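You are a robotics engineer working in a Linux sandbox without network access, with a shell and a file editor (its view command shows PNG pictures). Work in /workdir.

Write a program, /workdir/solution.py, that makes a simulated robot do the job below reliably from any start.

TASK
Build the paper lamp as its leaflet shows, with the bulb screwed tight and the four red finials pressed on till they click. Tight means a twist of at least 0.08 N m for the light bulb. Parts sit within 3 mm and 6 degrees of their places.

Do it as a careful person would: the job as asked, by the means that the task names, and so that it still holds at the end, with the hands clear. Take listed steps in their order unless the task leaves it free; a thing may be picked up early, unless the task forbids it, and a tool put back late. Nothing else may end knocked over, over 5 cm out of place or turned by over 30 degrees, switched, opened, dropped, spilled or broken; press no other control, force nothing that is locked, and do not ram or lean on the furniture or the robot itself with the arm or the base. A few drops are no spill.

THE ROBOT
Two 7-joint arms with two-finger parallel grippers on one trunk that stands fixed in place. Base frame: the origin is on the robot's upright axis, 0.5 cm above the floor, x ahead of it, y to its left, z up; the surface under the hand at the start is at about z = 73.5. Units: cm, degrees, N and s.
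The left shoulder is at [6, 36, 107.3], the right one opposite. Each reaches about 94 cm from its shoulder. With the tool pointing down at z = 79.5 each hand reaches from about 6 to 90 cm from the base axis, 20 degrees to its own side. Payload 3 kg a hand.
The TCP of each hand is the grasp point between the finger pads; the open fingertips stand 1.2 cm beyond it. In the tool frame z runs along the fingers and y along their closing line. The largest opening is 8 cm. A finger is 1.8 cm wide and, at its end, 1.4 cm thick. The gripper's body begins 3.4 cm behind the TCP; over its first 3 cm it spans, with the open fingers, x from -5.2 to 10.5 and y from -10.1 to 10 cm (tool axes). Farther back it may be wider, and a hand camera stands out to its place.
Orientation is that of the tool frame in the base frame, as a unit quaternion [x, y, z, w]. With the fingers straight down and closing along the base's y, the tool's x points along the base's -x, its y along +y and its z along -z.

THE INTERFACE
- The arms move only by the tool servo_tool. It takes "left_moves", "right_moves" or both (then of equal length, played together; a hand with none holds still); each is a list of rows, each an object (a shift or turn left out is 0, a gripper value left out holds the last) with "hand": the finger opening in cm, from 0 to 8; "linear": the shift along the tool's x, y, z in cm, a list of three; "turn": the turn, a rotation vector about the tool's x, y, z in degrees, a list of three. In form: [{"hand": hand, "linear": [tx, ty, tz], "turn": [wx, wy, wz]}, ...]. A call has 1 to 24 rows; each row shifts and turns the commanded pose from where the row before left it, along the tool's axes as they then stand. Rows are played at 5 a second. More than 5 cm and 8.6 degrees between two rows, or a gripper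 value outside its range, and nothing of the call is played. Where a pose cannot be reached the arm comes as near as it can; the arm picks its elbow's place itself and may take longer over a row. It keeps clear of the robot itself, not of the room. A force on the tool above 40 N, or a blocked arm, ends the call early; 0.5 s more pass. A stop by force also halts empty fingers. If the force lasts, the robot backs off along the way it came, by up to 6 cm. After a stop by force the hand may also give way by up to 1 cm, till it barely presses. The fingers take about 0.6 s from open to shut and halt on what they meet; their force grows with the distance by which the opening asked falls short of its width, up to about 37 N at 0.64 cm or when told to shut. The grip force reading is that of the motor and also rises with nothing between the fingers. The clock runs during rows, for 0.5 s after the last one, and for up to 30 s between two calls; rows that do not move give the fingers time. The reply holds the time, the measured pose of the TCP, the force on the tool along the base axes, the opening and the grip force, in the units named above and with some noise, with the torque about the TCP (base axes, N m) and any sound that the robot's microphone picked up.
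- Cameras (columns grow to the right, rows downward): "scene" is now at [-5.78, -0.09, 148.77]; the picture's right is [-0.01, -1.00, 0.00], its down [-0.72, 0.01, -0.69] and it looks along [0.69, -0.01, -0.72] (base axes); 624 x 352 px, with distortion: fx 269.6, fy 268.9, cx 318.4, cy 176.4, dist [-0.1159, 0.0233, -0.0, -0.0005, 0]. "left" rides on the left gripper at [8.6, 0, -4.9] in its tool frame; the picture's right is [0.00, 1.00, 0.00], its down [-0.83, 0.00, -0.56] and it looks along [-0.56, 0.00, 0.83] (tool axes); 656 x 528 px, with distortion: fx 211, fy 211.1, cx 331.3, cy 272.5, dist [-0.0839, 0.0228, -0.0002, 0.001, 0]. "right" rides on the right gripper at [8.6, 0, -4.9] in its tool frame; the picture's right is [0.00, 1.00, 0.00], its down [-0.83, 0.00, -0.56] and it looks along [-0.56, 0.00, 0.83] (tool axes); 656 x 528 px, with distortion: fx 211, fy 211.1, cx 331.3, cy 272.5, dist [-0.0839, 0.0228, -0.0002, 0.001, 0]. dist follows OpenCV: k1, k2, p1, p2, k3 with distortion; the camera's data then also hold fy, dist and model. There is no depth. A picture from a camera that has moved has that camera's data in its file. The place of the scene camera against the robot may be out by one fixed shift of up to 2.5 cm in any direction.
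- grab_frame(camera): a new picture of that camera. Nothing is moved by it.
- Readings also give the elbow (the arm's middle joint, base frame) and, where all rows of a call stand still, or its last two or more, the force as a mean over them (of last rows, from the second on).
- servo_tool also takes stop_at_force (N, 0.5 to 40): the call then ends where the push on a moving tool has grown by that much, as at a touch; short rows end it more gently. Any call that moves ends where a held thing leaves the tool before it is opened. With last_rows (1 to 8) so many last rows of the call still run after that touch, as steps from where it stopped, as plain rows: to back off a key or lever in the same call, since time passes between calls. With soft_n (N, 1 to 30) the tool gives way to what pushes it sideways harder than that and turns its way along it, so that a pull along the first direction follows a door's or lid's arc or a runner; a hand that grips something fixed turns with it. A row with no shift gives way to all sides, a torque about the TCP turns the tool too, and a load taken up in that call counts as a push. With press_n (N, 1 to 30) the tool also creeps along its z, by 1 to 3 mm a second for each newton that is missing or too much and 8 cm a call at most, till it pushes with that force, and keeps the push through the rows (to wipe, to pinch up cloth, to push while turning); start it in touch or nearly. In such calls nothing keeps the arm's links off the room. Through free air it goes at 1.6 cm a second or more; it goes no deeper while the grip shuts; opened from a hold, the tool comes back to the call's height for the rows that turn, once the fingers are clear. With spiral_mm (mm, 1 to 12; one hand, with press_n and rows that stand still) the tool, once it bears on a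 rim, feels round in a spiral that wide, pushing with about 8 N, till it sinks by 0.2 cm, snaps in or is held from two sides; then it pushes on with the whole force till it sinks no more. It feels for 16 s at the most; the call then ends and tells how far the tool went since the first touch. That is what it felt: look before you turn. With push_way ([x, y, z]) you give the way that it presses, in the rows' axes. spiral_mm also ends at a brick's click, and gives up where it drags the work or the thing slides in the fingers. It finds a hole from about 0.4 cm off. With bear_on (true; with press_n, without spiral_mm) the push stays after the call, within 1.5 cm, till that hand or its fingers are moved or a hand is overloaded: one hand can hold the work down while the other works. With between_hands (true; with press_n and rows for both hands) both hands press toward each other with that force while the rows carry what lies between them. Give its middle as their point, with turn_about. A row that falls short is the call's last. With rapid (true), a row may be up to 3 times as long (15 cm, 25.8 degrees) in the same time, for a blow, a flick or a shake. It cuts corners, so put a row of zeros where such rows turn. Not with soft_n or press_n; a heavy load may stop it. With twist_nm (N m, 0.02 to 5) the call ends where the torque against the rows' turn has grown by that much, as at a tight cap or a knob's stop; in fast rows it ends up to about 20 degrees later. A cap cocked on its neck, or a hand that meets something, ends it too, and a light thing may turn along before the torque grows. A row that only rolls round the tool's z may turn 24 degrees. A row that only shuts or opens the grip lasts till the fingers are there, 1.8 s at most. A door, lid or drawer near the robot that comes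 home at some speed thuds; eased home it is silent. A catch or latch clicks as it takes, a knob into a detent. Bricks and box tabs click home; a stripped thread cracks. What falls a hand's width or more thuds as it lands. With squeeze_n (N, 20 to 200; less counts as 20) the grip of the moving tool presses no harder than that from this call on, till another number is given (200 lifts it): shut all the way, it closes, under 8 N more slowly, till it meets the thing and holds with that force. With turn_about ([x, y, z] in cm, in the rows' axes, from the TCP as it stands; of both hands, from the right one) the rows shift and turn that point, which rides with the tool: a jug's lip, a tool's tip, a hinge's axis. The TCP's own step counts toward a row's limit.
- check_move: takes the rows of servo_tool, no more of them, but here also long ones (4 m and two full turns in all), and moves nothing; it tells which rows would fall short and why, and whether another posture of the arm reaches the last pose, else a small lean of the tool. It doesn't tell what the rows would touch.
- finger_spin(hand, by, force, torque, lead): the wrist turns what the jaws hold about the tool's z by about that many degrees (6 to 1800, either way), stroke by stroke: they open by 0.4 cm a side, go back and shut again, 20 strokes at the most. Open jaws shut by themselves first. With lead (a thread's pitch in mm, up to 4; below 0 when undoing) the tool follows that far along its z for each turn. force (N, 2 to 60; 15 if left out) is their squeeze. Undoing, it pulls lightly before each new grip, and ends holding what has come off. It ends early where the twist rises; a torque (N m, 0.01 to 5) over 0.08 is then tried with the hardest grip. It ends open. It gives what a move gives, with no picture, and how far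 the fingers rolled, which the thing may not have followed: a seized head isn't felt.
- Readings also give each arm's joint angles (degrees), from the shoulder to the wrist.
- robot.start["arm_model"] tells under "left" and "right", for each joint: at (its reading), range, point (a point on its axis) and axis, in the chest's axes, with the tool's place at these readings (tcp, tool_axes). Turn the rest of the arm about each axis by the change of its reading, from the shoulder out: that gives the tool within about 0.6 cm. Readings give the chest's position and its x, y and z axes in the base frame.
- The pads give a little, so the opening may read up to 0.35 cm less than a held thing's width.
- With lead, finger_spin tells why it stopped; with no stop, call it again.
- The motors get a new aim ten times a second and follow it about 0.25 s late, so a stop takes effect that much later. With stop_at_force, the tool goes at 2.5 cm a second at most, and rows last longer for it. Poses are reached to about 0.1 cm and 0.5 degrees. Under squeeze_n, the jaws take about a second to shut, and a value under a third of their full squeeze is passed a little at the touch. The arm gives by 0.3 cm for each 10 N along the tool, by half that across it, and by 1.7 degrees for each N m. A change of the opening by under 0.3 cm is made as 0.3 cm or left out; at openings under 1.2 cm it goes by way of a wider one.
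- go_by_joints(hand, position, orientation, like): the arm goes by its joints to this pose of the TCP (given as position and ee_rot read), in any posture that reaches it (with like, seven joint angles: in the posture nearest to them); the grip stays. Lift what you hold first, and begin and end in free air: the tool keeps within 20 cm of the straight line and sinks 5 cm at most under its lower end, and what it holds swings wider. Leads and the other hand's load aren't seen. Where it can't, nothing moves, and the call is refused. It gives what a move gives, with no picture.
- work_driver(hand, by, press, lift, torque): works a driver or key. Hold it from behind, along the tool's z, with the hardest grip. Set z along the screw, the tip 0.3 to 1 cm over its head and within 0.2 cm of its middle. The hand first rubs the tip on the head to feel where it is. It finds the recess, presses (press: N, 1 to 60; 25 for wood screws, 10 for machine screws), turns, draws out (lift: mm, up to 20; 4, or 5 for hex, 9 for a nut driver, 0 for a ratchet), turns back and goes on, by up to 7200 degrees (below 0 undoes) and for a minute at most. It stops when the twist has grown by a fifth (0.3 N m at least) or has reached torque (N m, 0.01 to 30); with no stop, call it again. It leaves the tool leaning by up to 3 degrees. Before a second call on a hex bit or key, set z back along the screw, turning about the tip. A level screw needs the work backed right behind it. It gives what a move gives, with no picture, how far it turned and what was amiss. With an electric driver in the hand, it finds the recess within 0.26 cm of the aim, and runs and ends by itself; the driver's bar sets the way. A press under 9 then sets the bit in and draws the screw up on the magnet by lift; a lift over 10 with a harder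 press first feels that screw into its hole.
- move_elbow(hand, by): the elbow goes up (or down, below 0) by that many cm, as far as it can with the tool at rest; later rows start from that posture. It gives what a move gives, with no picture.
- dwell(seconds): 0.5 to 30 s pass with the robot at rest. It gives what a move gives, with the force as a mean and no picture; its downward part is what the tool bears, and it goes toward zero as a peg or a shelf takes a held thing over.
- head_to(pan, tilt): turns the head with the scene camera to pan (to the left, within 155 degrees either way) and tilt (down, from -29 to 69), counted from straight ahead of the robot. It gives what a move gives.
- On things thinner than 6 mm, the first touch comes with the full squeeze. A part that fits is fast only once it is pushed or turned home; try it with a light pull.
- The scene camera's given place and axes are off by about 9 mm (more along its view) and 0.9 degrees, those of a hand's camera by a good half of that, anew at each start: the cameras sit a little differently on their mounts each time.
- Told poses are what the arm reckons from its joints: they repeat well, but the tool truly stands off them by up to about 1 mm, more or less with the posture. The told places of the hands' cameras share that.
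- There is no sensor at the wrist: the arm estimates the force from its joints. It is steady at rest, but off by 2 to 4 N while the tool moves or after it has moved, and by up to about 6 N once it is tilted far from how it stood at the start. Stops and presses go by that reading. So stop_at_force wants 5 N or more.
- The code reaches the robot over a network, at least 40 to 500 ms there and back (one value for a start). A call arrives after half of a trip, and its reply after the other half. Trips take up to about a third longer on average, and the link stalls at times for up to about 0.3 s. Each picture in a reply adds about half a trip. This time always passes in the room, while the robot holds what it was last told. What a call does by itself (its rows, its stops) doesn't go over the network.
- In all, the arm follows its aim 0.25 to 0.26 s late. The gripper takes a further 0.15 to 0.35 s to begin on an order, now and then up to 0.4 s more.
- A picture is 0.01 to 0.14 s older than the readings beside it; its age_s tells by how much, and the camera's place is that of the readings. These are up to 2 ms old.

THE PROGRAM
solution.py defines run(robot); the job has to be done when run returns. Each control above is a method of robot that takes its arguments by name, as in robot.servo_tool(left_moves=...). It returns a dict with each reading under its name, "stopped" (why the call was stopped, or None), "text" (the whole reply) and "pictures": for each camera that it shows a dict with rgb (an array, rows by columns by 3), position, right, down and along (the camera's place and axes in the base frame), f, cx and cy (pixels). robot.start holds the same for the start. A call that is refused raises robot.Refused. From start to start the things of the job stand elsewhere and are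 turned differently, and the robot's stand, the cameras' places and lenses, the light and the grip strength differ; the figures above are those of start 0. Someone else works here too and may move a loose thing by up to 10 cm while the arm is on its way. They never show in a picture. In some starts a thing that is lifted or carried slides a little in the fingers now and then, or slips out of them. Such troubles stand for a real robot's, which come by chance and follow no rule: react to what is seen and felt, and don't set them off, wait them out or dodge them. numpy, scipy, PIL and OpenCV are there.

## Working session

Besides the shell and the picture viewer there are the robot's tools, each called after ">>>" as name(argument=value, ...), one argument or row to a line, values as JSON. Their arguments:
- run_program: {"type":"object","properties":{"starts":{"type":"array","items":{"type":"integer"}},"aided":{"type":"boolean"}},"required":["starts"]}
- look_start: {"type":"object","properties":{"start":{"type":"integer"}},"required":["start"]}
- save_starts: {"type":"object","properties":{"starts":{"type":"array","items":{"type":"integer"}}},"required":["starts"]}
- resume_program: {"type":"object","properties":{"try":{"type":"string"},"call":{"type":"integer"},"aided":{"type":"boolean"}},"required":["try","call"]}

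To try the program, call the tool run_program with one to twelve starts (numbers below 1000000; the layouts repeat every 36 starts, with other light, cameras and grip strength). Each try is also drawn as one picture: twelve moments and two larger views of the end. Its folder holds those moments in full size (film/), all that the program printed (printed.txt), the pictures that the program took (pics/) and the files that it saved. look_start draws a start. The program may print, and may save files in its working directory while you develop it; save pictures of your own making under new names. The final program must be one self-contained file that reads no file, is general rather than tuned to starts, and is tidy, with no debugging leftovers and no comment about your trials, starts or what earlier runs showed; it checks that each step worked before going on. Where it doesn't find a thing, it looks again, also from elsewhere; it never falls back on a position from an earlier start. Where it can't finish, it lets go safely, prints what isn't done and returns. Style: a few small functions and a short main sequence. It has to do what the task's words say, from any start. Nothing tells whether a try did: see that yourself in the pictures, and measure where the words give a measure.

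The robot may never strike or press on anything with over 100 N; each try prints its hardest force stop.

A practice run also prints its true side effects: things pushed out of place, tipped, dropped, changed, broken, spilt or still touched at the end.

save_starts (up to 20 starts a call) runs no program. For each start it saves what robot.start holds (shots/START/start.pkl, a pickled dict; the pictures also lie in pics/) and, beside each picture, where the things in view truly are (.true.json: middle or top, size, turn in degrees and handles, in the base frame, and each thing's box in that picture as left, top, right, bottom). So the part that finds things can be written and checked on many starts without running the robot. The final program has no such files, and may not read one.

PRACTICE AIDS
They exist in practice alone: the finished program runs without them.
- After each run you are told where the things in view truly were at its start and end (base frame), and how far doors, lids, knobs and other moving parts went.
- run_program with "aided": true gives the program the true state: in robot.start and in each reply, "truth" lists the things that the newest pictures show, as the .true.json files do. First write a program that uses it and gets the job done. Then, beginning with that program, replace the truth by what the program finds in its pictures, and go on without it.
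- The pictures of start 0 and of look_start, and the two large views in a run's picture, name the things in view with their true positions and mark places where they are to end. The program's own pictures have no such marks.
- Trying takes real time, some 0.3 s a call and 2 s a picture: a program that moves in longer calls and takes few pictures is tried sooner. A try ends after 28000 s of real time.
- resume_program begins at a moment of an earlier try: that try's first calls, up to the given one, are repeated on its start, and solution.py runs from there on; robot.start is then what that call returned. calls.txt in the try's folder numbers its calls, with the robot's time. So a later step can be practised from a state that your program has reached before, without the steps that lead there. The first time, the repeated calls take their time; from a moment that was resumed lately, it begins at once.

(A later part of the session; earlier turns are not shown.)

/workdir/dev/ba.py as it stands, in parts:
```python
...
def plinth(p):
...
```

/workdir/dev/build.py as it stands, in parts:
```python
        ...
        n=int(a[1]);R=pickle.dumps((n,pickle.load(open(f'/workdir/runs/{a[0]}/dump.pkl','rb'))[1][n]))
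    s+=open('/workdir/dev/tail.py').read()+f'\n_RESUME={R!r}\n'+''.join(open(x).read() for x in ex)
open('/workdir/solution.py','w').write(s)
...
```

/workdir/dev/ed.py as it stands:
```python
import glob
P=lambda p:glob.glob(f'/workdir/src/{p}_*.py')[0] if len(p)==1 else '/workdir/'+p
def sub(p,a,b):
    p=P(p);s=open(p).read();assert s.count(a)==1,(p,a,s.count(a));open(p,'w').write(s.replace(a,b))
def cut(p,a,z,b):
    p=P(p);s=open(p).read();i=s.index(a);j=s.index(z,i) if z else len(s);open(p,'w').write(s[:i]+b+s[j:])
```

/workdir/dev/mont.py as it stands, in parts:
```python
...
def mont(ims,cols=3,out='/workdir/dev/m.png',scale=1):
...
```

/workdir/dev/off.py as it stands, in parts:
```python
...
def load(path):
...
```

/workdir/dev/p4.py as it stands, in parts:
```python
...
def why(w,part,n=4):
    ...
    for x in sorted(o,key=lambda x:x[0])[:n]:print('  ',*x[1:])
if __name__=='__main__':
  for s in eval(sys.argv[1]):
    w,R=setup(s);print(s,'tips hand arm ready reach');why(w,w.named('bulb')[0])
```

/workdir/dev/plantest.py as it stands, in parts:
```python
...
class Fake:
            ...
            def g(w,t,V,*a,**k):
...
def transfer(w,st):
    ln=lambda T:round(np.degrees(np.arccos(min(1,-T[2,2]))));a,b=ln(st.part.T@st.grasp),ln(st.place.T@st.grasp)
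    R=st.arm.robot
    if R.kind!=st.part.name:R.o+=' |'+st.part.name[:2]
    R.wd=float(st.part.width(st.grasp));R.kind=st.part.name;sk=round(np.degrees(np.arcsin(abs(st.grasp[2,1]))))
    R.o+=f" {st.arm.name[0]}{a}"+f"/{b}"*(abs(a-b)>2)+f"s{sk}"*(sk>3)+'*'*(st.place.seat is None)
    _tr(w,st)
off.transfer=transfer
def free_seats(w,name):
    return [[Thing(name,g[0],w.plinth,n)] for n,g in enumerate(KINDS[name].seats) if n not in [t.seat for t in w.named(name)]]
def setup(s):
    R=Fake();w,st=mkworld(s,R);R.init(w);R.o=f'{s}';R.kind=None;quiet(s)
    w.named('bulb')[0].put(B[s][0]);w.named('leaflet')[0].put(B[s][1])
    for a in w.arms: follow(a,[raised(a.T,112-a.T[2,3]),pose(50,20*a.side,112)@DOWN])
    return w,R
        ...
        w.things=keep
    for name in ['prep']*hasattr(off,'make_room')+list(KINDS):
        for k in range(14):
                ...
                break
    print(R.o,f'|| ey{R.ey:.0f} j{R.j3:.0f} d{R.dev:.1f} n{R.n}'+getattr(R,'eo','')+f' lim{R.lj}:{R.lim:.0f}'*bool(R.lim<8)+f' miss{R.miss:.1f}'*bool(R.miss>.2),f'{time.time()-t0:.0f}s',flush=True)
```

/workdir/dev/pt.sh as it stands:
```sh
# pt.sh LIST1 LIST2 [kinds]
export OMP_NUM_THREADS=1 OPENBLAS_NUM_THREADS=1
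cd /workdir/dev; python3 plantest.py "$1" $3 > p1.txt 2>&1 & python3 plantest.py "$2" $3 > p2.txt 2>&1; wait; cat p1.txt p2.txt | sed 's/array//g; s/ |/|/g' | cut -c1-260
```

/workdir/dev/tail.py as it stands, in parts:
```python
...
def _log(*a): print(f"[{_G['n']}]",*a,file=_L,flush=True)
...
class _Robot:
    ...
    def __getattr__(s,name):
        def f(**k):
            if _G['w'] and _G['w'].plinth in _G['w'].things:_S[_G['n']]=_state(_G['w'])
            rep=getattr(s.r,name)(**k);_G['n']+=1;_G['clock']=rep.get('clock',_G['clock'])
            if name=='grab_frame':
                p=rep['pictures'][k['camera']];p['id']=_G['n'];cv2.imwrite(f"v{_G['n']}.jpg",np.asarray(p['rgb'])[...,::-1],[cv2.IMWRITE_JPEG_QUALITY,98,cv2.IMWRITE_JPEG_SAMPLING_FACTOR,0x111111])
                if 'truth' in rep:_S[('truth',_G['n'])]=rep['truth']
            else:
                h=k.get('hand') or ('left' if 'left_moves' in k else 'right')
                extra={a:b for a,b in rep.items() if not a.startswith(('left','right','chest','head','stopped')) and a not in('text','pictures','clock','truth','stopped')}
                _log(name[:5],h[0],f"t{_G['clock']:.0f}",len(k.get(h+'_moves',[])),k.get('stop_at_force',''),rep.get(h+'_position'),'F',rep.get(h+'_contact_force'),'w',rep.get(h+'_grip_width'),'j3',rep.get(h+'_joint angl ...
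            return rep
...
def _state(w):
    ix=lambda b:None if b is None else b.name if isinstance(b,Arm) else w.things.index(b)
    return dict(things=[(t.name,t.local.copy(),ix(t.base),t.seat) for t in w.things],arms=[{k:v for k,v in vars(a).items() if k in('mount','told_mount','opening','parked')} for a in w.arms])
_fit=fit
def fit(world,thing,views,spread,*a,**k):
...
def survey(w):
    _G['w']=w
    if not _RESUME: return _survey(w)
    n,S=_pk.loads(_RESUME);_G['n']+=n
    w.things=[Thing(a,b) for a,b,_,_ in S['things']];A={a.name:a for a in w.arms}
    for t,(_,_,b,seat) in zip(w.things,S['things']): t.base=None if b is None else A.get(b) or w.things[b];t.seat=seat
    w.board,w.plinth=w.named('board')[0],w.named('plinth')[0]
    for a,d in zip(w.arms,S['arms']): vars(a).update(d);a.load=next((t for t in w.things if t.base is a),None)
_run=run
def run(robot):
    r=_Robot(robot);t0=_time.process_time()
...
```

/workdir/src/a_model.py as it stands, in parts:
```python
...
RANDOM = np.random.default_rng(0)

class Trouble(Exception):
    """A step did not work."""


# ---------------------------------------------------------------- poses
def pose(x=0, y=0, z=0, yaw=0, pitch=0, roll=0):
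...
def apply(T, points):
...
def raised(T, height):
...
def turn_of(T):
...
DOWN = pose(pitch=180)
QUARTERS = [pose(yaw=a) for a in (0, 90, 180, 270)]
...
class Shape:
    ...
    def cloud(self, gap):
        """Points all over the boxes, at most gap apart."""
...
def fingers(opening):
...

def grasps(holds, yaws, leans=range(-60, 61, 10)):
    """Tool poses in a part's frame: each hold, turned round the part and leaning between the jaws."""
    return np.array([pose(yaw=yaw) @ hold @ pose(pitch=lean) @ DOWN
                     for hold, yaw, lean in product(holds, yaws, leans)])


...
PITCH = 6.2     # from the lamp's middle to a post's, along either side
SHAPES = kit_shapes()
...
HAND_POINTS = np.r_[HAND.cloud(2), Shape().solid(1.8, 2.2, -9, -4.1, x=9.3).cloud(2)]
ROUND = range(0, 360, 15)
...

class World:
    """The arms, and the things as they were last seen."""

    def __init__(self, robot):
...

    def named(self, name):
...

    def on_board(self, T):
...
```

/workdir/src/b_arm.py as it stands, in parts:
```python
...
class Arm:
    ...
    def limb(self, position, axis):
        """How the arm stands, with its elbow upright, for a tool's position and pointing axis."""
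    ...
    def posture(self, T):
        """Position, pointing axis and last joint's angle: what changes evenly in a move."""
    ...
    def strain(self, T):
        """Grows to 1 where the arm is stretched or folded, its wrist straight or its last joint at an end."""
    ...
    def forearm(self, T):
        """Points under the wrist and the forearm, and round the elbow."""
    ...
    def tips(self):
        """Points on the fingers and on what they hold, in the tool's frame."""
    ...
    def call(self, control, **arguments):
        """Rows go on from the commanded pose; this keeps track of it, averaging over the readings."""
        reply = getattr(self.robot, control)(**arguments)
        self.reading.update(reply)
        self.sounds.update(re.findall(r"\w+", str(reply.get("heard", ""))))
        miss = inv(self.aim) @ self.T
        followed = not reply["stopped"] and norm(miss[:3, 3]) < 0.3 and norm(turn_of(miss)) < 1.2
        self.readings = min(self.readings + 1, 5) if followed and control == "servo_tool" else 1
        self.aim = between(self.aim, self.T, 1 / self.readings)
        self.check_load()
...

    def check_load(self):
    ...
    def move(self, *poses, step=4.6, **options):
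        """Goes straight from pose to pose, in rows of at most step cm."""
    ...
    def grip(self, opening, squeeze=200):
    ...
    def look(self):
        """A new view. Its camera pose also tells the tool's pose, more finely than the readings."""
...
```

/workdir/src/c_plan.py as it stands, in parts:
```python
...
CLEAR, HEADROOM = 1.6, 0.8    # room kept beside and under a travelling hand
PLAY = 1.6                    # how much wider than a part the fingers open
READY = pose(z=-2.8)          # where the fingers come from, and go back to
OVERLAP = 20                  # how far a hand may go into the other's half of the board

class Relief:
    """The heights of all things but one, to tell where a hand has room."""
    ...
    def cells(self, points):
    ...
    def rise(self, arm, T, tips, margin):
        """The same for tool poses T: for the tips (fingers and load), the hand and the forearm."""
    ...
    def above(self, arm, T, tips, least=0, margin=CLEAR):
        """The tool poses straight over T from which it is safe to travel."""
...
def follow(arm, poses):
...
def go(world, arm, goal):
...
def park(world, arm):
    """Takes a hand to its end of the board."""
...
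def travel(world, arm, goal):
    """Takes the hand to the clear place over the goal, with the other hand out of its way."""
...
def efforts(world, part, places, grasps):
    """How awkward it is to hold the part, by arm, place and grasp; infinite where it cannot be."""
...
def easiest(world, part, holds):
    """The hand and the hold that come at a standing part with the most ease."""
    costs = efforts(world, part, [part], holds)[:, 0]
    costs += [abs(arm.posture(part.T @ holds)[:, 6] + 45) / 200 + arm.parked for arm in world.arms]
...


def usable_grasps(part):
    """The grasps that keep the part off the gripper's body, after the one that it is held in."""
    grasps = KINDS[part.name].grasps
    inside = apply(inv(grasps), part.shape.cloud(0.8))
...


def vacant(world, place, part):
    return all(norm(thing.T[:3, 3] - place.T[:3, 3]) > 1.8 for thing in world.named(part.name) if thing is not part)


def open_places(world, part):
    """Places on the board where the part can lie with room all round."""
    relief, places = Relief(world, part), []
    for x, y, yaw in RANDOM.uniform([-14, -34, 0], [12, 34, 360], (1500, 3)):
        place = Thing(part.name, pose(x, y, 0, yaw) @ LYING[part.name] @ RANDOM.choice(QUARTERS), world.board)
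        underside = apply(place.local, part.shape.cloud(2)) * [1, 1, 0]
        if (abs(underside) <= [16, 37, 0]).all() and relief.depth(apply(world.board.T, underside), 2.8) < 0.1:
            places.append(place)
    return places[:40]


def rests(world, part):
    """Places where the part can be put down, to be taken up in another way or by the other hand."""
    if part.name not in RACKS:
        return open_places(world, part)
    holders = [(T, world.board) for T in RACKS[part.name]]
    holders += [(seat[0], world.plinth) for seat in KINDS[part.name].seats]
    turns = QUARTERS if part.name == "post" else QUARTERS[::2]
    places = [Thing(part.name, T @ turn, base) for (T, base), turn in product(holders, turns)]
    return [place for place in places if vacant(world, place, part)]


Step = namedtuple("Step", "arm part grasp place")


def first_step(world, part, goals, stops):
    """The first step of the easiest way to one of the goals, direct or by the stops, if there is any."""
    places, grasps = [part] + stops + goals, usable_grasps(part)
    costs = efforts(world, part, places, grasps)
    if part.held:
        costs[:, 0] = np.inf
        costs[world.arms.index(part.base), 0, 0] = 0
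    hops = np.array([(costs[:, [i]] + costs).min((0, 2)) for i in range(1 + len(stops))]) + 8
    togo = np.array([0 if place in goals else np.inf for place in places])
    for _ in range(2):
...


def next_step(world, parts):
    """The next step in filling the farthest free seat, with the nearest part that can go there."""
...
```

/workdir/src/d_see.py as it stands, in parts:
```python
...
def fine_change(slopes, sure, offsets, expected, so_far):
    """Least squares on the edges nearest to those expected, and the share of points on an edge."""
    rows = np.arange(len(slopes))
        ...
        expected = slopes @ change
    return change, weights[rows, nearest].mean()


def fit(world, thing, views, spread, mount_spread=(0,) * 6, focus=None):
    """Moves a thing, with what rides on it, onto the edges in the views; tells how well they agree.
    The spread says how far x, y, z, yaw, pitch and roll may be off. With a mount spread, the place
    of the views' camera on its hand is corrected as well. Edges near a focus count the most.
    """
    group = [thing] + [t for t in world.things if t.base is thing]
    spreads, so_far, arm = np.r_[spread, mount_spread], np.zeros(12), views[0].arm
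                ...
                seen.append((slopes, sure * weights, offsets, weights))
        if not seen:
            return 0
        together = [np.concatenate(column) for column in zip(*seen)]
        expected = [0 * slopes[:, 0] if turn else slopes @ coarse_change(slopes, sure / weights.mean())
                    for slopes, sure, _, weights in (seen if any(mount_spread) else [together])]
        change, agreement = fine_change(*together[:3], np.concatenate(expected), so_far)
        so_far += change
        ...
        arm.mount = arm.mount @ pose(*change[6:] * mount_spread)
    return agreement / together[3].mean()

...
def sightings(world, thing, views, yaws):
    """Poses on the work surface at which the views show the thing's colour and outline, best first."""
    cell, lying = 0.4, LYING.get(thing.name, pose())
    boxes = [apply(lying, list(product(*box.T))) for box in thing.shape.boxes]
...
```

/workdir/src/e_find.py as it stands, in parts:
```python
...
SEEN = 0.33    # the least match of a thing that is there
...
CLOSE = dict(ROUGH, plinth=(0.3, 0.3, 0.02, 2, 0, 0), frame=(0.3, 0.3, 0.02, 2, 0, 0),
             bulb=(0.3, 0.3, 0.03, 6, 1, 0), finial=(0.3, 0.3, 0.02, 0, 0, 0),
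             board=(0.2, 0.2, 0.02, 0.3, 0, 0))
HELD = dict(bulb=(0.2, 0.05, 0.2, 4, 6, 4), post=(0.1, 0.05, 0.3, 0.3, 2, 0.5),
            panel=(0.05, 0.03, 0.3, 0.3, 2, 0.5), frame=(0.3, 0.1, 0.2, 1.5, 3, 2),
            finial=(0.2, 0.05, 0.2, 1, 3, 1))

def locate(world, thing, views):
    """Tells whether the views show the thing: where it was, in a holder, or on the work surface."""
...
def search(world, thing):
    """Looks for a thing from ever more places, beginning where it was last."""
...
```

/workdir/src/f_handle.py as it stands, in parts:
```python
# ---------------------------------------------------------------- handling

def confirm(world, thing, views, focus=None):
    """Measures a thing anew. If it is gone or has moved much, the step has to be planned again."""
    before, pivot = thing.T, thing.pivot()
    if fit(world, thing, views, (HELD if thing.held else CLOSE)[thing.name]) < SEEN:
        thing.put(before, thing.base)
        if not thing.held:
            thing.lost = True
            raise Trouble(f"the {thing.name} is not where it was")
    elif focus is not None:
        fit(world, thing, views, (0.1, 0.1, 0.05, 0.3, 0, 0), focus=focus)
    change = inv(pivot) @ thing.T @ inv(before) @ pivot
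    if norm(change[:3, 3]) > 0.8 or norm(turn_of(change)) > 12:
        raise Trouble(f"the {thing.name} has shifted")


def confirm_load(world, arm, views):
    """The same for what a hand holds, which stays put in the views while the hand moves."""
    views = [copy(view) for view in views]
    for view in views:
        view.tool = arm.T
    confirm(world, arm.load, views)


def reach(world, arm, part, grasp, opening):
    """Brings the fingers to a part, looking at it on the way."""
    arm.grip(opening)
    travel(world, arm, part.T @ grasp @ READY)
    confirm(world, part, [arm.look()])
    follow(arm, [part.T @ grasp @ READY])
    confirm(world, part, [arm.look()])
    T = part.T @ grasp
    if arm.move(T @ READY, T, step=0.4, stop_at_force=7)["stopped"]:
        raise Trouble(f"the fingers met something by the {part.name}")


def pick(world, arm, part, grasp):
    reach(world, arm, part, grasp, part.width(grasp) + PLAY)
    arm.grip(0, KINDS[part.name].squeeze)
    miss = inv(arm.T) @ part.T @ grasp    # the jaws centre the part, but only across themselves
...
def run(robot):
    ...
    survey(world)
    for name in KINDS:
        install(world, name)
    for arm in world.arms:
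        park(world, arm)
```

```bash
cd /workdir/dev && python3 - <<'E'
from ed import *
# ---- model
cut('a','def grasps(','TABLE = ','''def grasps(holds, yaws, leans=range(-60, 61, 10), backs=(0,)):
    """Tool poses in a part's frame: each hold, turned round the part, leaning and drawn back."""
    return [pose(yaw=yaw) @ hold @ pose(pitch=lean) @ pose(z=back) @ DOWN
            for hold, yaw, lean, back in product(holds, yaws, leans, backs)]


''')
cut('a','ROUND = ','class World','''ROUND, SQUARE = range(0, 360, 15), range(0, 360, 90)

GRASPS = dict(
    bulb=grasps([pose(z=4.75, roll=a) for a in range(-40, 41, 20)], ROUND, range(-100, 101, 10), [0.3])
    + grasps([pose(z=3.3, roll=77)], ROUND, ROUND, [0.3]),
    post=grasps([pose(z=15.7)], SQUARE, backs=(0, 0.8))
    + grasps([pose(z=z) for z in (5, 9, 13)], SQUARE, (60, 90, 120), [0.7]),
    panel=grasps([pose(x, 0, z) for x in (0, -2, 2, -4.4, 4.4) for z in (14.1, 14.8)], (0, 180)),
    frame=grasps([pose(0, y, z) for y in (PITCH, -PITCH) for z in (1.4, 1.7)], SQUARE),
    finial=grasps([pose(z=1.45)], ROUND, backs=(0, 0.4, 0.85)))

# The parts in the leaflet's order. A part's origin is the end that goes in first, over `depth` cm.
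# Each seat lists its equivalent poses on the plinth; `lying` is how the part lies on the board.
Kind = namedtuple("Kind", "width squeeze middle depth lying seats")
KINDS = dict(
    bulb=Kind(3.6, 20, 4.75, 0.8, pose(z=1.83, pitch=76.5) @ pose(z=-4.75),
              [[pose(z=4.45, yaw=a) for a in ROUND[::2]]]),
    post=Kind(2.4, 200, 8.9, 1.4, pose(-8.9, 0, 1.2, pitch=90),
              [[q @ pose(-PITCH, -PITCH, 1.8)] for q in QUARTERS]),
    panel=Kind(0.58, 200, 7.45, 15, pose(7.45, 0, 0.3, -90, 0, 90),
               [[q @ pose(0, PITCH, 3.2, a) for a in (0, 180)] for q in QUARTERS]),
    frame=Kind(3.2, 200, 0.7, 2.5, pose(), [[raised(q, 18.2) for q in QUARTERS]]),
    finial=Kind(2.1, 200, 1.2, 0.9, pose(),
                [[q @ pose(PITCH, PITCH, 19.8, a) for a in ROUND[::2]] for q in QUARTERS]))
RACKS = dict(post=[pose(11.5, 14.4 + 6.2 * i, 0.1) for i in range(4)],
             panel=[pose(6, -16.5 - 5.6 * i) for i in range(4)])


class Thing:
    """A shape, or a place for one, that rides on a base: the board, the plinth, a hand or none."""

    def __init__(self, name, local, base=None):
        self.name, self.shape, self.kind = name, SHAPES[name], KINDS.get(name)
        self.local, self.base = local, base
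        self.lost = self.done = False

    @property
    def T(self):
        return self.base.T @ self.local if self.base else self.local

    @property
    def middle(self):
        return self.T[:3, 3] + self.T[:3, 2] * (self.kind.middle if self.kind else 0)

    @property
    def held(self):
        return isinstance(self.base, Arm)

    @property
    def seated(self):
        return bool(self.base) and self.base.name == "plinth"

    def width(self, grasp):
        """How wide it is between the jaws; only the bulb is ever taken end to end."""
        return np.where(abs(grasp[..., 2, 1]) > 0.9, 6.5, self.kind.width)

    def put(self, T, base=None):
        self.local, self.base = inv(base.T) @ T if base else T, base

    def pivot(self):
        """The frame in which its pose is corrected: the hand's, or a level one at its foot or middle."""
        if self.held:
            return self.base.T
        (_, x, _, _), (_, y, _, _), (_, _, upright, _) = self.T[:3]
        return pose(*self.T[:3, 3] if upright > 0.99 else self.middle, np.degrees(np.arctan2(-x, y)))


''')
# ---- planning
sub('c','grasps = KINDS[part.name].grasps','grasps = np.array(GRASPS[part.name])')
cut('c','def vacant(','Step = namedtuple','''def vacant(world, place, part):
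    return all(norm(thing.middle - place.middle) > 1.8 for thing in world.named(part.name) if thing is not part)


def seats(world, part):
    """The free seats for a part, the farthest first; each is a list of equivalent places."""
    places = [[Thing(part.name, T, world.plinth) for T in seat] for seat in part.kind.seats]
    return sorted((seat for seat in places if vacant(world, seat[0], part)), key=lambda seat: -seat[0].T[0, 3])


def holders(world, part):
    """The free holes and slots that hold a post or a panel upright, whichever way round."""
    if part.name not in RACKS:
        return []
    poses = [(T, world.board) for T in RACKS[part.name]] + [(seat[0], world.plinth) for seat in part.kind.seats]
    turns = QUARTERS if part.name == "post" else QUARTERS[::2]
    places = [Thing(part.name, T @ turn, base) for (T, base), turn in product(poses, turns)]
    return [place for place in places if vacant(world, place, part)]


def open_places(world, part, room=2):
    """Places on the board where the part can lie with room all round."""
    relief, places = Relief(world, part), []
    for x, y, yaw in RANDOM.uniform([-14, -35, 0], [14, 35, 360], (4000, 3)):
        T = pose(x, y, 0, yaw) @ part.kind.lying @ RANDOM.choice(QUARTERS)
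        underside = apply(T, part.shape.cloud(2)) * [1, 1, 0]
        if (abs(underside) <= [16.5, 38, 0]).all() and relief.depth(apply(world.board.T, underside), room) < 0.1:
            places.append(Thing(part.name, T, world.board))
    return places[:60] if part.name != "panel" else []


def rests(world, part):
    """Places where the part can be put down, to be taken up in another way or by the other hand."""
    return holders(world, part) + open_places(world, part)


''')
sub('c','''    togo = np.array([0 if''','''    hops += [5 * (place.T[2, 2] < 0.9) for place in places]
    togo = np.array([0 if''')
cut('c','def next_step(',None,'''def seating_step(world, parts):
    """The next step in filling the farthest free seat, with the nearest part that can go there."""
    parts = sorted(parts, key=lambda part: norm((part.middle - world.plinth.middle)[:2]))
    for rank, relay, part in product(range(4), (False, True), parts):
        for seat in seats(world, part)[rank:rank + 1]:
            if step := first_step(world, part, seat, rests(world, part) if relay else []):
                return step


def rescue_step(world):
    """Moves a finial that the finished lamp would shut in, as soon as a hand can get at it."""
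    later = copy(world)
    later.things = [thing for thing in world.things if not thing.kind or thing.name == "finial"]
    later.things += [Thing(name, seat[0], world.plinth) for name in KINDS for seat in KINDS[name].seats]
    for part in world.named("finial"):
        effort = lambda places: efforts(later, part, places, np.array(GRASPS["finial"])).min((0, 2))
        if not part.seated and effort([part]) > AWKWARD:
            places = open_places(world, part, 3)
            places = [place for place, cost in zip(places, effort(places)) if cost < AWKWARD / 4]
            if step := first_step(world, part, places, []):
                return step


def clearing_step(world, part):
    """Lays down the post that is most in the way to a part."""
    distance = lambda thing: norm(apply(thing.T, thing.shape.cloud(2)) - part.middle, axis=1).min()
    for post in sorted(world.named("post"), key=distance):
        if post is not part and post.T[2, 2] > 0.9 and not post.seated and distance(post) < 20:
            places = [place for place in open_places(world, post, 1.2) if distance(place) > 6]
            if step := first_step(world, post, places, []):
                return step


''')
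sub('c',"OVERLAP = 20 ","AWKWARD = 4                   # the effort from which a grasp is not to be counted on\nOVERLAP = 20 ")
sub('c','''    costs = efforts(world, part, [part], holds)[:, 0]''','''    holds = np.array(holds)
    costs = efforts(world, part, [part], holds)[:, 0]''')
# ---- seeing
sub('d','mount_spread=(0,) * 6, focus=None):','mount_spread=(0,) * 6, focus=None, hidden=0):')
sub('d','''Edges near a focus count the most.
''','''Edges near a focus count the most.
    The less there is to be seen of the thing, the nearer the result comes to `hidden`.
''')
sub('d','''        if not seen:
            return 0
''','''        if not seen:
            return hidden
''')
sub('d','weights[rows, nearest].mean()','weights[rows, nearest].sum()')
sub('d','and the share of points on an edge','and how many points lie on an edge')
sub('d','change, agreement = fine_change','change, hits = fine_change')
sub('d','return agreement / together[3].mean()','return (hits + 8 * hidden) / (together[3].sum() + 8)')
sub('d','LYING.get(thing.name, pose())','thing.kind.lying if thing.kind else pose()')
cut('e','HELD = dict','def locate','''HELD = dict(bulb=(0.015, 0.03, 0.015, 0.3, 0.5, 0.3), post=(0.1, 0.05, 0.3, 0.3, 2, 0.5),
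            panel=(0.05, 0.03, 0.3, 0.3, 2, 0.5), frame=(0.3, 0.1, 0.2, 1.5, 3, 2),
            finial=(0.015, 0.03, 0.015, 0, 0.3, 0.3))
SLID = (0.4, 0.05, 0.6, 1, 4, 1)


''')
open(P('f'),'w').write('''# ---------------------------------------------------------------- handling

def refit(world, thing, views, spread, focus=None):
    """Corrects a thing's pose, unless the views show that it is not there; tells which."""
    before = thing.local
    there = fit(world, thing, views, spread, focus=focus, hidden=0.7) > SEEN
    if not there:
        thing.local = before
    return there


def confirm(world, thing, views):
    """Measures a thing anew. If it is gone or has moved much, the step has to be planned again."""
    before = thing.middle
    thing.lost = not refit(world, thing, views, CLOSE[thing.name])
    if thing.lost or norm(thing.middle - before) > 0.8:
        raise Trouble(f"the {thing.name} is not where it was")


def sits_fast(world, arm, views):
    """Measures what a hand holds, which is alike in all its views; tells if it has not slid."""
    views = [copy(view) for view in views]
    for view in views:
        view.tool = arm.T
    if refit(world, arm.load, views, HELD[arm.load.name]):
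        return True
    return not refit(world, arm.load, views[-3:], SLID)


def reach(world, arm, part, grasp, opening):
    """Brings the fingers to a part, looking at it on the way."""
    arm.grip(opening)
    travel(world, arm, part.T @ grasp @ READY)
    confirm(world, part, [arm.look()])
    follow(arm, [part.T @ grasp @ READY])
    confirm(world, part, [arm.look()])
    T = part.T @ grasp
    if arm.move(T @ READY, T, step=0.4, stop_at_force=7)["stopped"]:
        withdraw(world, arm)
        raise Trouble(f"the fingers met something by the {part.name}")


def withdraw(world, arm):
    follow(arm, [arm.aim @ READY, Relief(world).above(arm, arm.aim @ READY, arm.tips())])


def seize(arm, part, grasp):
    arm.grip(0, part.kind.squeeze)
    miss = inv(arm.T) @ part.T @ grasp    # the jaws centre the part, but only across themselves
    part.put(arm.T @ pose(miss[0, 3], 0, miss[2, 3], pitch=turn_of(miss)[1]) @ inv(grasp), arm)
    arm.load, arm.opening = part, float(part.width(grasp))
    arm.check_load()


def pick(world, arm, part, grasp):
    reach(world, arm, part, grasp, part.width(grasp) + PLAY)
    seize(arm, part, grasp)
    follow(arm, [Relief(world, part).above(arm, arm.aim, arm.tips(), 2)])


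def take_aim(world, arm, place, depth, views):
    """Measures the held part and the way into its place, from both sides and from straight above."""
    relief, T = Relief(world, arm.load), raised(place.T @ inv(arm.load.local), depth + 3)
    for side in (3, -3, 0):
        spot = relief.above(arm, T @ pose(y=side), arm.tips())
        if not side or arm.strain(spot) < 0.96:
            go(world, arm, spot)
            views.append(arm.look())
    sits_fast(world, arm, views)
    confirm(world, place.base, views)
    refit(world, place.base, views, (0.1, 0.1, 0.05, 0.3, 0, 0), focus=raised(place.T, depth)[:3, 3])


def insert(world, arm, place):
    """Lowers the held part into its place, each time a little aside if it meets a rim; tells if it is in."""
    part = arm.load
    depth = part.kind.depth if place.seated else 1.6
    gap = lambda: part.T[2, 3] - place.T[2, 3]
    views = [arm.look()]
    sits_fast(world, arm, views)
    travel(world, arm, place.T @ inv(part.local))
    for attempt in range(12):
        take_aim(world, arm, place, depth, [] if attempt else views)
        nudge = pose(yaw=137.5 * attempt)[:3, 0] * 0.11 * attempt ** 0.5
        T = pose(*nudge) @ place.T @ inv(part.local)
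        follow(arm, [raised(T, depth + 2), raised(T, depth + 0.6)])
        for height, step, force in (depth - 0.5, 0.1, 5), (0.3, 0.4, 8), (-0.3, 0.1, 6):
            if arm.move(raised(T, height), step=step, stop_at_force=force)["stopped"] or gap() > height + 0.3:
                break
        if gap() < min(0.65, 0.62 * depth) and sits_fast(world, arm, [arm.look()]):
            return True
        follow(arm, [raised(T, depth + 1)])
    return False


def release(world, arm, place):
    part, arm.load = arm.load, None
    arm.grip(arm.width + PLAY)
    part.put(place.T)
    withdraw(world, arm)
    part.lost = not refit(world, part, [arm.look()], CLOSE[part.name])


def put_down(world, arm):
    """Frees a hand: puts its part in a safe place, or else sets it down where it is."""
    part = arm.load
    step = first_step(world, part, [place for place in rests(world, part) if not place.seated], [])
    if step and insert(world, arm, step.place):
        return release(world, arm, step.place)
    arm.move(raised(arm.aim, -30), step=0.4, stop_at_force=6)
    release(world, arm, part)


def transfer(world, step):
    arm, part, grasp, place = step
    world.sounds.clear()
    if not part.held:
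        pick(world, arm, part, grasp)
    if not insert(world, arm, place):
        put_down(world, arm)
        raise Trouble(f"the {part.name} does not go in")
    release(world, arm, place)


def screw_tight(world, bulb):
    """Takes the bulb from straight above and turns it till it resists."""
    arm, hold = easiest(world, bulb, grasps([pose(z=4.75)], ROUND, [0]))
    reach(world, arm, bulb, hold, bulb.kind.width + PLAY)
    for _ in range(5):
        if stop := arm.call("finger_spin", hand=arm.name, by=720, force=15, torque=0.13, lead=2.8)["stopped"]:
            break
    arm.grip(bulb.kind.width + PLAY)
    withdraw(world, arm)
    if "torque" not in str(stop):
        raise Trouble("the bulb does not get tight")
    bulb.local = pose(z=3.7)
    world.plinth.lost = not refit(world, world.plinth, [arm.look()], CLOSE["plinth"])


def press_home(world, finial):
    """Presses a finial down with the shut fingers, ever harder, till it has clicked."""
    arm, hold = easiest(world, finial, grasps([pose(z=1.4)], ROUND, (-15, 0, 15), [3.1]))
    reach(world, arm, finial, hold, 0)
    start = arm.aim
    for force in (15, 25, 34):
        arm.move(raised(start, -4.5), step=0.19, stop_at_force=force)
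        follow(arm, [start])
        if world.sounds & {"snap", "click"}:
            settle(world, finial)
            finial.local = raised(finial.local, -0.2)
            return withdraw(world, arm)
    finial.lost = True
    raise Trouble("a finial does not click")


# ---------------------------------------------------------------- the job

FASTEN = dict(bulb=screw_tight, finial=press_home)


def settle(world, part):
    """Tells whether a part stands in a seat; if so, it rides on the plinth from now on."""
    for place in sum(seats(world, part), []):
        miss = inv(place.T) @ part.T
        if not part.held and norm(miss[:3, 3]) < 0.8 and norm(turn_of(miss) / [8, 8, 20]) < 1:
            part.put(place.T, world.plinth)
    return part.seated


def advance(world, parts):
    """Takes one step toward having these parts built in."""
    for thing in world.things:
        if thing.lost:
            search(world, thing)
    for part in parts:
        if settle(world, part):
            if part.name in FASTEN:
                FASTEN[part.name](world, part)
            part.done = True
            return
    if held := [part for part in parts if part.held]:
        step = seating_step(world, held)
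        return transfer(world, step) if step else put_down(world, held[0].base)
    step = rescue_step(world) or seating_step(world, parts) or clearing_step(world, parts[0])
    if not step:
        parts[0].lost = True
        raise Trouble(f"no hand can bring a {parts[0].name} to its seat")
    transfer(world, step)


def install(world, name):
    """Builds in all parts of a kind; after a mishap it looks and plans anew."""
    mishaps = 0
    for _ in range(40):
        parts = [part for part in world.named(name) if not part.done]
        if not parts:
            return
        try:
            advance(world, parts)
        except Trouble as trouble:
            mishaps += 1
            if mishaps > 10:
                raise
            print(f"Trying again: {trouble}.")
    raise Trouble(f"a {name} takes too many steps")


def clear_hands(world):
    for arm in world.arms:
        try:
            if arm.load:
                put_down(world, arm)
            park(world, arm)
        except Trouble as trouble:
            print(f"The {arm.name} hand is not clear: {trouble}.")


def run(robot):
    world, to_do = World(robot), list(KINDS)
    try:
        survey(world)
        for name in KINDS:
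            install(world, name)
            to_do.remove(name)
        print("The lamp is built.")
    except Trouble as trouble:
        print(f"Stopping: {trouble}. Not done: {', '.join(to_do)}.")
    clear_hands(world)
''')
sub('b','''        reply = getattr(self.robot, control)(**arguments)
''','''        try:
            reply = getattr(self.robot, control)(**arguments)
        except self.robot.Refused as refusal:
            self.aim = self.T
            raise Trouble(f"the {self.name} arm refuses: {refusal}") from None
''')
# ---- dev tools
sub('dev/tail.py','ix(t.base),t.seat)','ix(t.base),(t.lost,t.done))')
sub('dev/tail.py',';t.seat=seat',';t.lost,t.done=seat if isinstance(seat,tuple) else (False,seat is not None)')
sub('dev/tail.py',"+'*'*(st.place.seat is None)","+'*'*(not st.place.seated);_G['st']=st")
sub('dev/tail.py',"extra or '')","extra or '',f\"gap{_G['st'].part.T[2,3]-_G['st'].place.T[2,3]:.2f}\" if k.get('stop_at_force') and 'st' in _G and _G['st'].part.held else '')")
sub('dev/tail.py',"_run=run\n","""class Trouble(Exception):
    def __init__(s,m): super().__init__(m);_log('TROUBLE',m,[f.name for f in _tb.extract_stack()[-6:-1]])
_run=run
""")
sub('dev/plantest.py',"'*'*(st.place.seat is None)","'*'*(not st.place.seated)")
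cut('dev/plantest.py','def free_seats','def setup','')
cut('dev/plantest.py',"    for name in ['prep']","    print(R.o,f'||",'''    for name in KINDS:
        for k in range(24):
            parts=[t for t in w.things if t.name==name and not t.done]
            try:
                if name[:2] not in (sys.argv[2:]+[name])[0]: raise Trouble('')
                if not parts or hasattr(R,'bad'):break
                advance(w,parts)
            except KeyboardInterrupt:break
            except Trouble as e:
                if str(e):R.o+=f' FAIL({name[:2]}:{str(e)[-14:]} {[w.on_board(p.T)[:2].round() for p in parts]})'
                for p in parts: p.put(seats(w,p)[0][0].T,w.plinth);p.done=True;p.lost=False
                for a in w.arms:a.load=None
                break
''')
E
timeout 570 sh pt.sh "[0,4,8,9,10,12]" "[14,16,20,24,26,29]"
```

```text
0|bu l17/60|po l0 l0 l0 l0|pa r10 r10 r10 r10|fr l0|fi r10 l0 r0 FAIL(fi:al to its seat [([ 13., -18.])])|| ey46 j50 d0.9 n19 75s
4|fi r10*|bu l37/30|po l0 l0 l0 l0|pa l10 r0 r10 r0|fr l10|fi r10 l0 r0 r10|| ey44 j41 d1.1 n14 24s
8|po r40/50* FAIL(bu:lb to its seat [([24., 27.])]) l10 l30 l10 FAIL(po:st to its seat [([-13., -33.])])|pa r0 r0 r0 r0|fr l0|fi l10 r10 r0 r20|| ey41 j40 d1.0 n14 33s
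9|bu r27/53s20|po l30 l10 l10 l0|pa r10 r20|fi r30*|pa r10 FAIL(pa:el to its seat [([  6., -33.])])|fr l0|fi r20 l10 r0 r10|| ey45 j37 d0.6 n19 62s
10|fi l10*|bu r15/62s20|po l0 l0 l0 l0|pa r10 r10 r0 r0|fr l0|fi r10 r0 r10 r10|| ey40 j48 d0.9 n10 24s
12|po r50/40* FAIL(bu:lb to its seat [([19., 35.])]) l10 l30 l10 FAIL(po:st to its seat [([-11., -31.])])|pa r20 r10 r0 r0|fr l0|fi r10 r10 r0 FAIL(fi:al to its seat [([  9., -10.])])|| ey42 j46 d0.8 n19 109s
14|bu r46/30|po l10 l0 l0 l0|pa l10 r10 r20 r10|fr l10|fi r20 l0 r0 r10|| ey42 j40 d1.3 n22 17s
16|bu r36/40|po r10 l20 l0 l0|pa r10 r0 r0 r0|fr l0|fi l10 r20 r10 FAIL(fi:al to its seat [([14., -3.])])|| ey41 j38 d1.2 n9 91s
20|bu l6* r36/40|po l10 l0 l0 l0|pa l10 r30 r0* l0 r0* l0|fr l0|fi l10 r0* l0 r10 r20|| ey40 j48 d0.7 n24 32s
Traceback (most recent call last):
  File "/workdir/dev/plantest.py", line 78, in <module>
    advance(w,parts)
    ~~~~~~~^^^^^^^^^
  File "<string>", line 1158, in advance
  File "/workdir/dev/plantest.py", line 55, in transfer
    _tr(w,st)
    ~~~^^^^^^
  File "<string>", line 1094, in transfer
  File "<string>", line 1052, in insert
AttributeError: 'NoneType' object has no attribute 'kind'
```

```bash
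cd /workdir/dev && cat > p6.py <<'E'
from p4 import *
def top(w,sc=5):
    R=Relief(w);g=np.dstack(np.mgrid[40:-25:-1/sc,55:-55:-1/sc]);p=apply(w.board.T,np.dstack([g,0*g[...,0]]))
    h=R.heights[R.cells(p)]-w.board.T[2,3];return cv2.applyColorMap(np.uint8(np.clip((h+1)/22,0,1)**.5*255),cv2.COLORMAP_TURBO)
if __name__=='__main__':
  ims=[]
  for s,at in [(0,(13,-18)),(12,(9,-10)),(16,(14,-3)),(8,None),(26,None),(9,None)]:
    w,R=setup(s);ims.append(top(w,4));cv2.putText(ims[-1],f'{s} board x{w.board.T[0,3]:.0f} y{w.board.T[1,3]:.0f}',(3,14),0,.5,(255,255,255))
    if at:
        f=min(w.named('finial'),key=lambda t:norm(w.on_board(t.T)[:2]-at));print(s,f.T[:3,3],'tips hand arm ready reach');why(w,f,2)
        w.things=[t for t in w.things if t.name!='panel'];print(' no panels');why(w,f,1)
  mont(ims,3)
E
python3 p6.py
```

```text
0 [ 87.3 -12.9  74.4] tips hand arm ready reach
   right [ 0.2 10.8  0.6  9.1  0. ] [ 0.62  0.78  0.    0.39 -0.31 -0.87] 0.0
   right [ 0.2 10.8  0.6  9.1  0. ] [-0.62 -0.78  0.    0.39 -0.31 -0.87] 0.0
 no panels
   right [0. 0. 0. 0. 0.] [ 0.15  0.99  0.    0.34 -0.05 -0.94] 0.0
12 [ 77.1 -16.7  75.8] tips hand arm ready reach
   right [0.1 1.3 0.  0.  0.9] [ 1.    0.05  0.    0.01 -0.17 -0.98] 0.0
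   right [0.5 0.9 0.  0.  1.1] [ 1.    0.05  0.    0.01 -0.17 -0.98] 0.0
 no panels
   right [0. 0. 0. 0. 0.] [ 0.98 -0.21  0.    0.1   0.49 -0.87] 0.0
16 [ 72.  -17.7  74.8] tips hand arm ready reach
   right [0. 0. 0. 0. 0.] [ 0.04  1.    0.   -0.34  0.02 -0.94] 0.0
   right [0.2 0.  0.  0.  0. ] [ 0.04  1.    0.   -0.17  0.01 -0.98] 0.0
 no panels
   right [0. 0. 0. 0. 0.] [ 0.04  1.    0.   -0.34  0.02 -0.94] 0.0
```

View /workdir/dev/m.png

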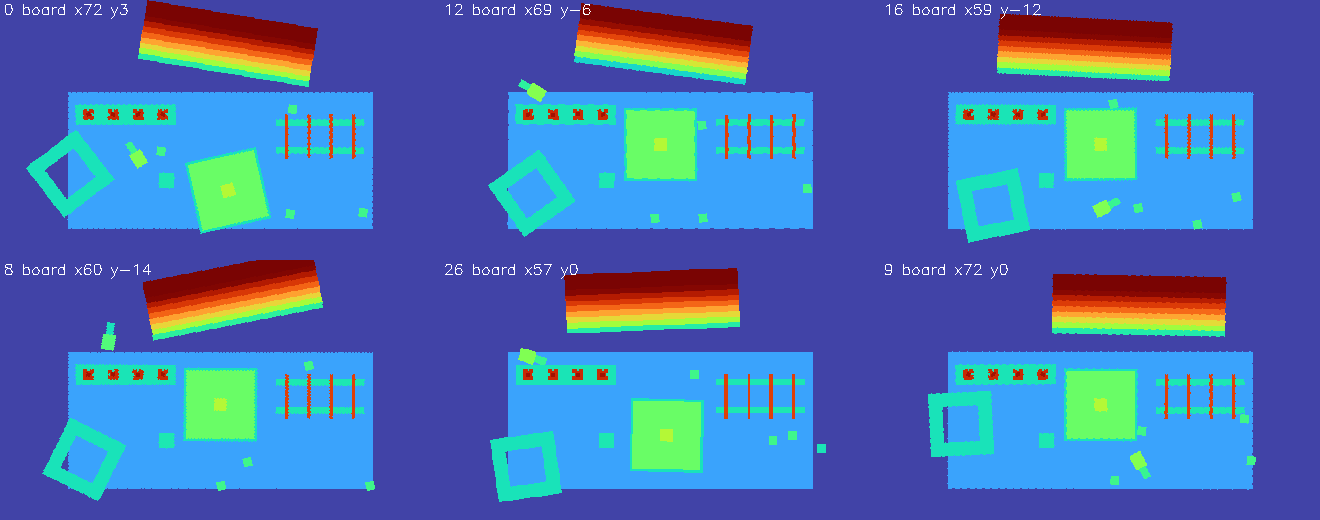

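```bash
cd /workdir/dev && cat > p4.py <<'E'
from plantest import *
def why(w,part,n=2,G=None):
    G=usable_grasps(part) if G is None else np.array(G);relief=Relief(w,part);shut=fingers(0.01).cloud(1);op=shut + np.sign(shut) * [0, 0.5, 0] * (part.width(G) + PLAY)[:, None, None];o=[]
    lift = relief.depth(apply(part.T, part.shape.cloud(1.5)), CLEAR) + HEADROOM
    for arm in w.arms:
        T=part.T@G;k=(T[:,2,2]<-.45)&(abs(T[:,2,1])<.45)&(arm.strain(T)<1.2);T=T[k];tips=op[k]
        if not k.any():continue
        A,B=relief.above(arm,T,tips,lift),relief.above(arm,T@READY,tips)
        V=np.array([relief.depth(apply(T,tips),.2)+.1,relief.depth(apply(T,HAND_POINTS),.6)+.1,relief.depth(arm.forearm(T),CLEAR)+.1,relief.rise(arm,T@READY,tips,.2),10*(arm.strain(T)-1),10*(arm.strain(A)-.96),10*(arm.strain(B)-.96)]).clip(0)
        for i in np.argsort(V.clip(0,3).sum(0))[:n]:
            hp=HAND_POINTS[relief.depth(apply(T[i],HAND_POINTS)[:,None],.6).argmax()];L=[arm.limb(t[:3,3],t[:3,2]) for t in (T[i],A[i])]
            o.append((V[:,i].clip(0,3).sum(),arm.name[0],f'ok{(V.sum(0)==0).sum()}',*[f'{a}{v:.1f}' for a,v in zip('tips hand arm ready reach reachA reachB'.split(),V[:,i]) if v>0],hp if V[1,i] else '','x,z',(inv(w.board.T)@T[i])[:3,[0,2]].T.ravel(),f'span {L[0].span:.1f},{L[1].span:.1f} bend {L[0].bend:.2f},{L[1].bend:.2f} roll {arm.posture(T[i])[6]:.0f}'))
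    for x in sorted(o,key=lambda x:x[0])[:n]:print('  ',*x[1:])
def build(w,*names):
    for n in names:
        for p in w.named(n):
            if not p.done:p.put(seats(w,p)[0][0].T,w.plinth);p.done=True
near=lambda w,n,at:min(w.named(n),key=lambda t:norm(w.on_board(t.T)[:2]-at))
E
cat > p7.py <<'E'
from p4 import *
for s,at in [(0,(13,-18)),(12,(9,-10)),(16,(14,-3))]:
    w,R=setup(s);f=near(w,'finial',at);print(s);why(w,f,1)
    G=grasps([pose(z=1.45,roll=r) for r in(-15,0,15)],range(0,360,10),range(-60,61,5),(0,.4));print(' rich');why(w,f,1,G)
    build(w,'bulb','post','panel','frame');print(' built');why(w,f,1);print(' rich');why(w,f,1,G)
for s in (8,12,26):
    w,R=setup(s);b=w.named('bulb')[0];print(s);P=w.named('post');K=w.things
    for out in [(),(2,),(3,),(1,2),(2,3),(1,2,3)]:
        w.things=[t for t in K if t not in [P[i] for i in out]];print(out,end='');why(w,b,1)
E
python3 p7.py | sed 's/  */ /g; s/0\./\./g'
```

```text
0
 r ok0 tips.2 hand1.8 arm.6 ready9.1 [ 2.3 -8.51 -3.6 ] x,z [-.68 .54 -.5 .39 -.31 -.87] span 7.9,69.2 bend .69,.76 roll 71
 rich
 r ok0 tips.8 hand12.0 arm.5 ready1.8 [-2.3 .95 -3.6 ] x,z [ .6 -.48 .64 .5 -.4 -.77] span 7.3,68.1 bend .51,.59 roll -95
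 built
 r ok0 tips.5 x,z [-.75 -.56 -.34 .27 .2 -.94] span 71.3,7.9 bend .80,.80 roll -40
 rich
 r ok0 ready.3 x,z [ .87 .02 .5 .5 .01 -.87] span 68.7,66.7 bend .49,.56 roll -167
12
 r ok0 tips2.4 hand.9 [11.1 -2.2 -4.1] x,z [-.31 .94 -.17 .05 -.17 -.98] span 65.6,65.0 bend .86,.91 roll 100
 rich
 r ok0 tips.4 hand.7 reach.0 reachA.3 reachB.3 [11.1 -2.2 -4.1] x,z [-.05 .99 -.09 . -.09 -1. ] span 66.0,65.4 bend .88,.93 roll 110
 built
 r ok0 hand8.2 [ 9.3 -2.2 -4.1] x,z [-.03 .64 .77 -.04 .76 -.64] span 65.4,63.4 bend .48,.58 roll 56
 rich
 r ok0 hand8.2 [ 9.3 -2.2 -4.1] x,z [-.03 .64 .77 -.04 .76 -.64] span 65.4,63.4 bend .48,.58 roll 56
16
 r ok0 tips.0 x,z [-.94 .04 .34 -.34 .02 -.94] span 67.1,66.7 bend .98,.98 roll 23
 rich
 r ok0 tips.4 x,z [-.91 -.04 .42 -.42 -.02 -.91] span 69.1,68.7 bend .99,.98 roll 19
 built
 r ok0 hand11.3 arm.6 ready7.9 reachA.0 reachB.4 [ 7.5 -2.2 -4.1] x,z [-.87 .04 .5 -.5 .02 -.87] span 7.6,71.1 bend .96,.85 roll 23
 rich
 r ok0 tips1.1 hand12.2 arm.5 ready9.0 [ 7.5 -.73 -4.1 ] x,z [-.86 -.17 .48 -.51 .2 -.84] span 69.3,69.3 bend .92,.87 roll 7
8
() l ok0 hand17.6 ready12.5 [ 7.5 -2.2 -4.1] x,z [-.88 .12 -.45 .45 -.06 -.89] span 68.7,66.7 bend .55,.71 roll -4
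(2,) l ok0 hand15.1 ready12.5 [ 7.5 2.2 -4.1] x,z [-.88 .12 -.45 .45 -.06 -.89] span 68.7,66.7 bend .55,.71 roll -4
(3,) l ok0 hand17.6 ready1.5 [ 7.5 -2.2 -4.1] x,z [-.88 .12 -.45 .45 -.06 -.89] span 68.7,66.7 bend .55,.71 roll -4
(1, 2) l ok0 hand15.1 ready12.5 [ 7.5 2.2 -4.1] x,z [-.88 .12 -.45 .45 -.06 -.89] span 68.7,66.7 bend .55,.71 roll -4
(2, 3) l ok0 tips.7 hand.5 reach.1 [ 2.3 8.51 -3.6 ] x,z [-.92 -.39 -.09 .23 -.32 -.92] span 71.6,7.3 bend .82,.85 roll 12
(1, 2, 3) l ok5 x,z [ .95 -.13 .29 .29 -.04 -.96] span 7.8,7.6 bend .79,.79 roll -182
12
() l ok0 hand13.2 ready12.1 [ 2.3 2.84 -5.3 ] x,z [-.87 -.27 -.41 .39 .11 -.91] span 67.7,66.3 bend .60,.75 roll 37
(2,) l ok0 hand13.2 ready12.1 [ 2.3 2.84 -5.3 ] x,z [-.87 -.27 -.41 .39 .11 -.91] span 67.7,66.3 bend .60,.73 roll 37
(3,) l ok0 tips1.5 x,z [ .18 -.82 .55 .26 -.5 -.83] span 69.8,68.4 bend .65,.74 roll 78
(1, 2) l ok0 hand13.2 ready12.1 [ 2.3 2.84 -5.3 ] x,z [-.87 -.27 -.41 .39 .11 -.91] span 67.7,66.3 bend .60,.73 roll 37
(2, 3) l ok0 tips.1 reachA.1 x,z [-.93 -.37 -.06 .13 -.16 -.98] span 71.5,71.2 bend .91,.91 roll 20
(1, 2, 3) l ok5 x,z [-.87 -.27 -.41 .39 .11 -.91] span 67.7,67.4 bend .60,.61 roll 37
26
() l ok0 tips.1 x,z [ .68 .55 -.49 -.48 -.18 -.86] span 69.8,69.9 bend .97,.90 roll -147
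(2,) l ok0 tips.1 x,z [ .68 .55 -.49 -.48 -.18 -.86] span 69.8,69.9 bend .97,.90 roll -147
(3,) l ok5 x,z [ .3 -.92 .25 -.3 -.34 -.89] span 65.8,65.5 bend .93,.94 roll 92
(1, 2) l ok0 tips.1 x,z [ .68 .55 -.49 -.48 -.18 -.86] span 69.8,69.9 bend .97,.90 roll -147
(2, 3) l ok11 x,z [ .11 -.97 -.23 -.41 .16 -.9 ] span 68.2,67.9 bend .99,.99 roll 106
(1, 2, 3) l ok11 x,z [ .11 -.97 -.23 -.41 .16 -.9 ] span 68.2,67.9 bend .99,.99 roll 106
```

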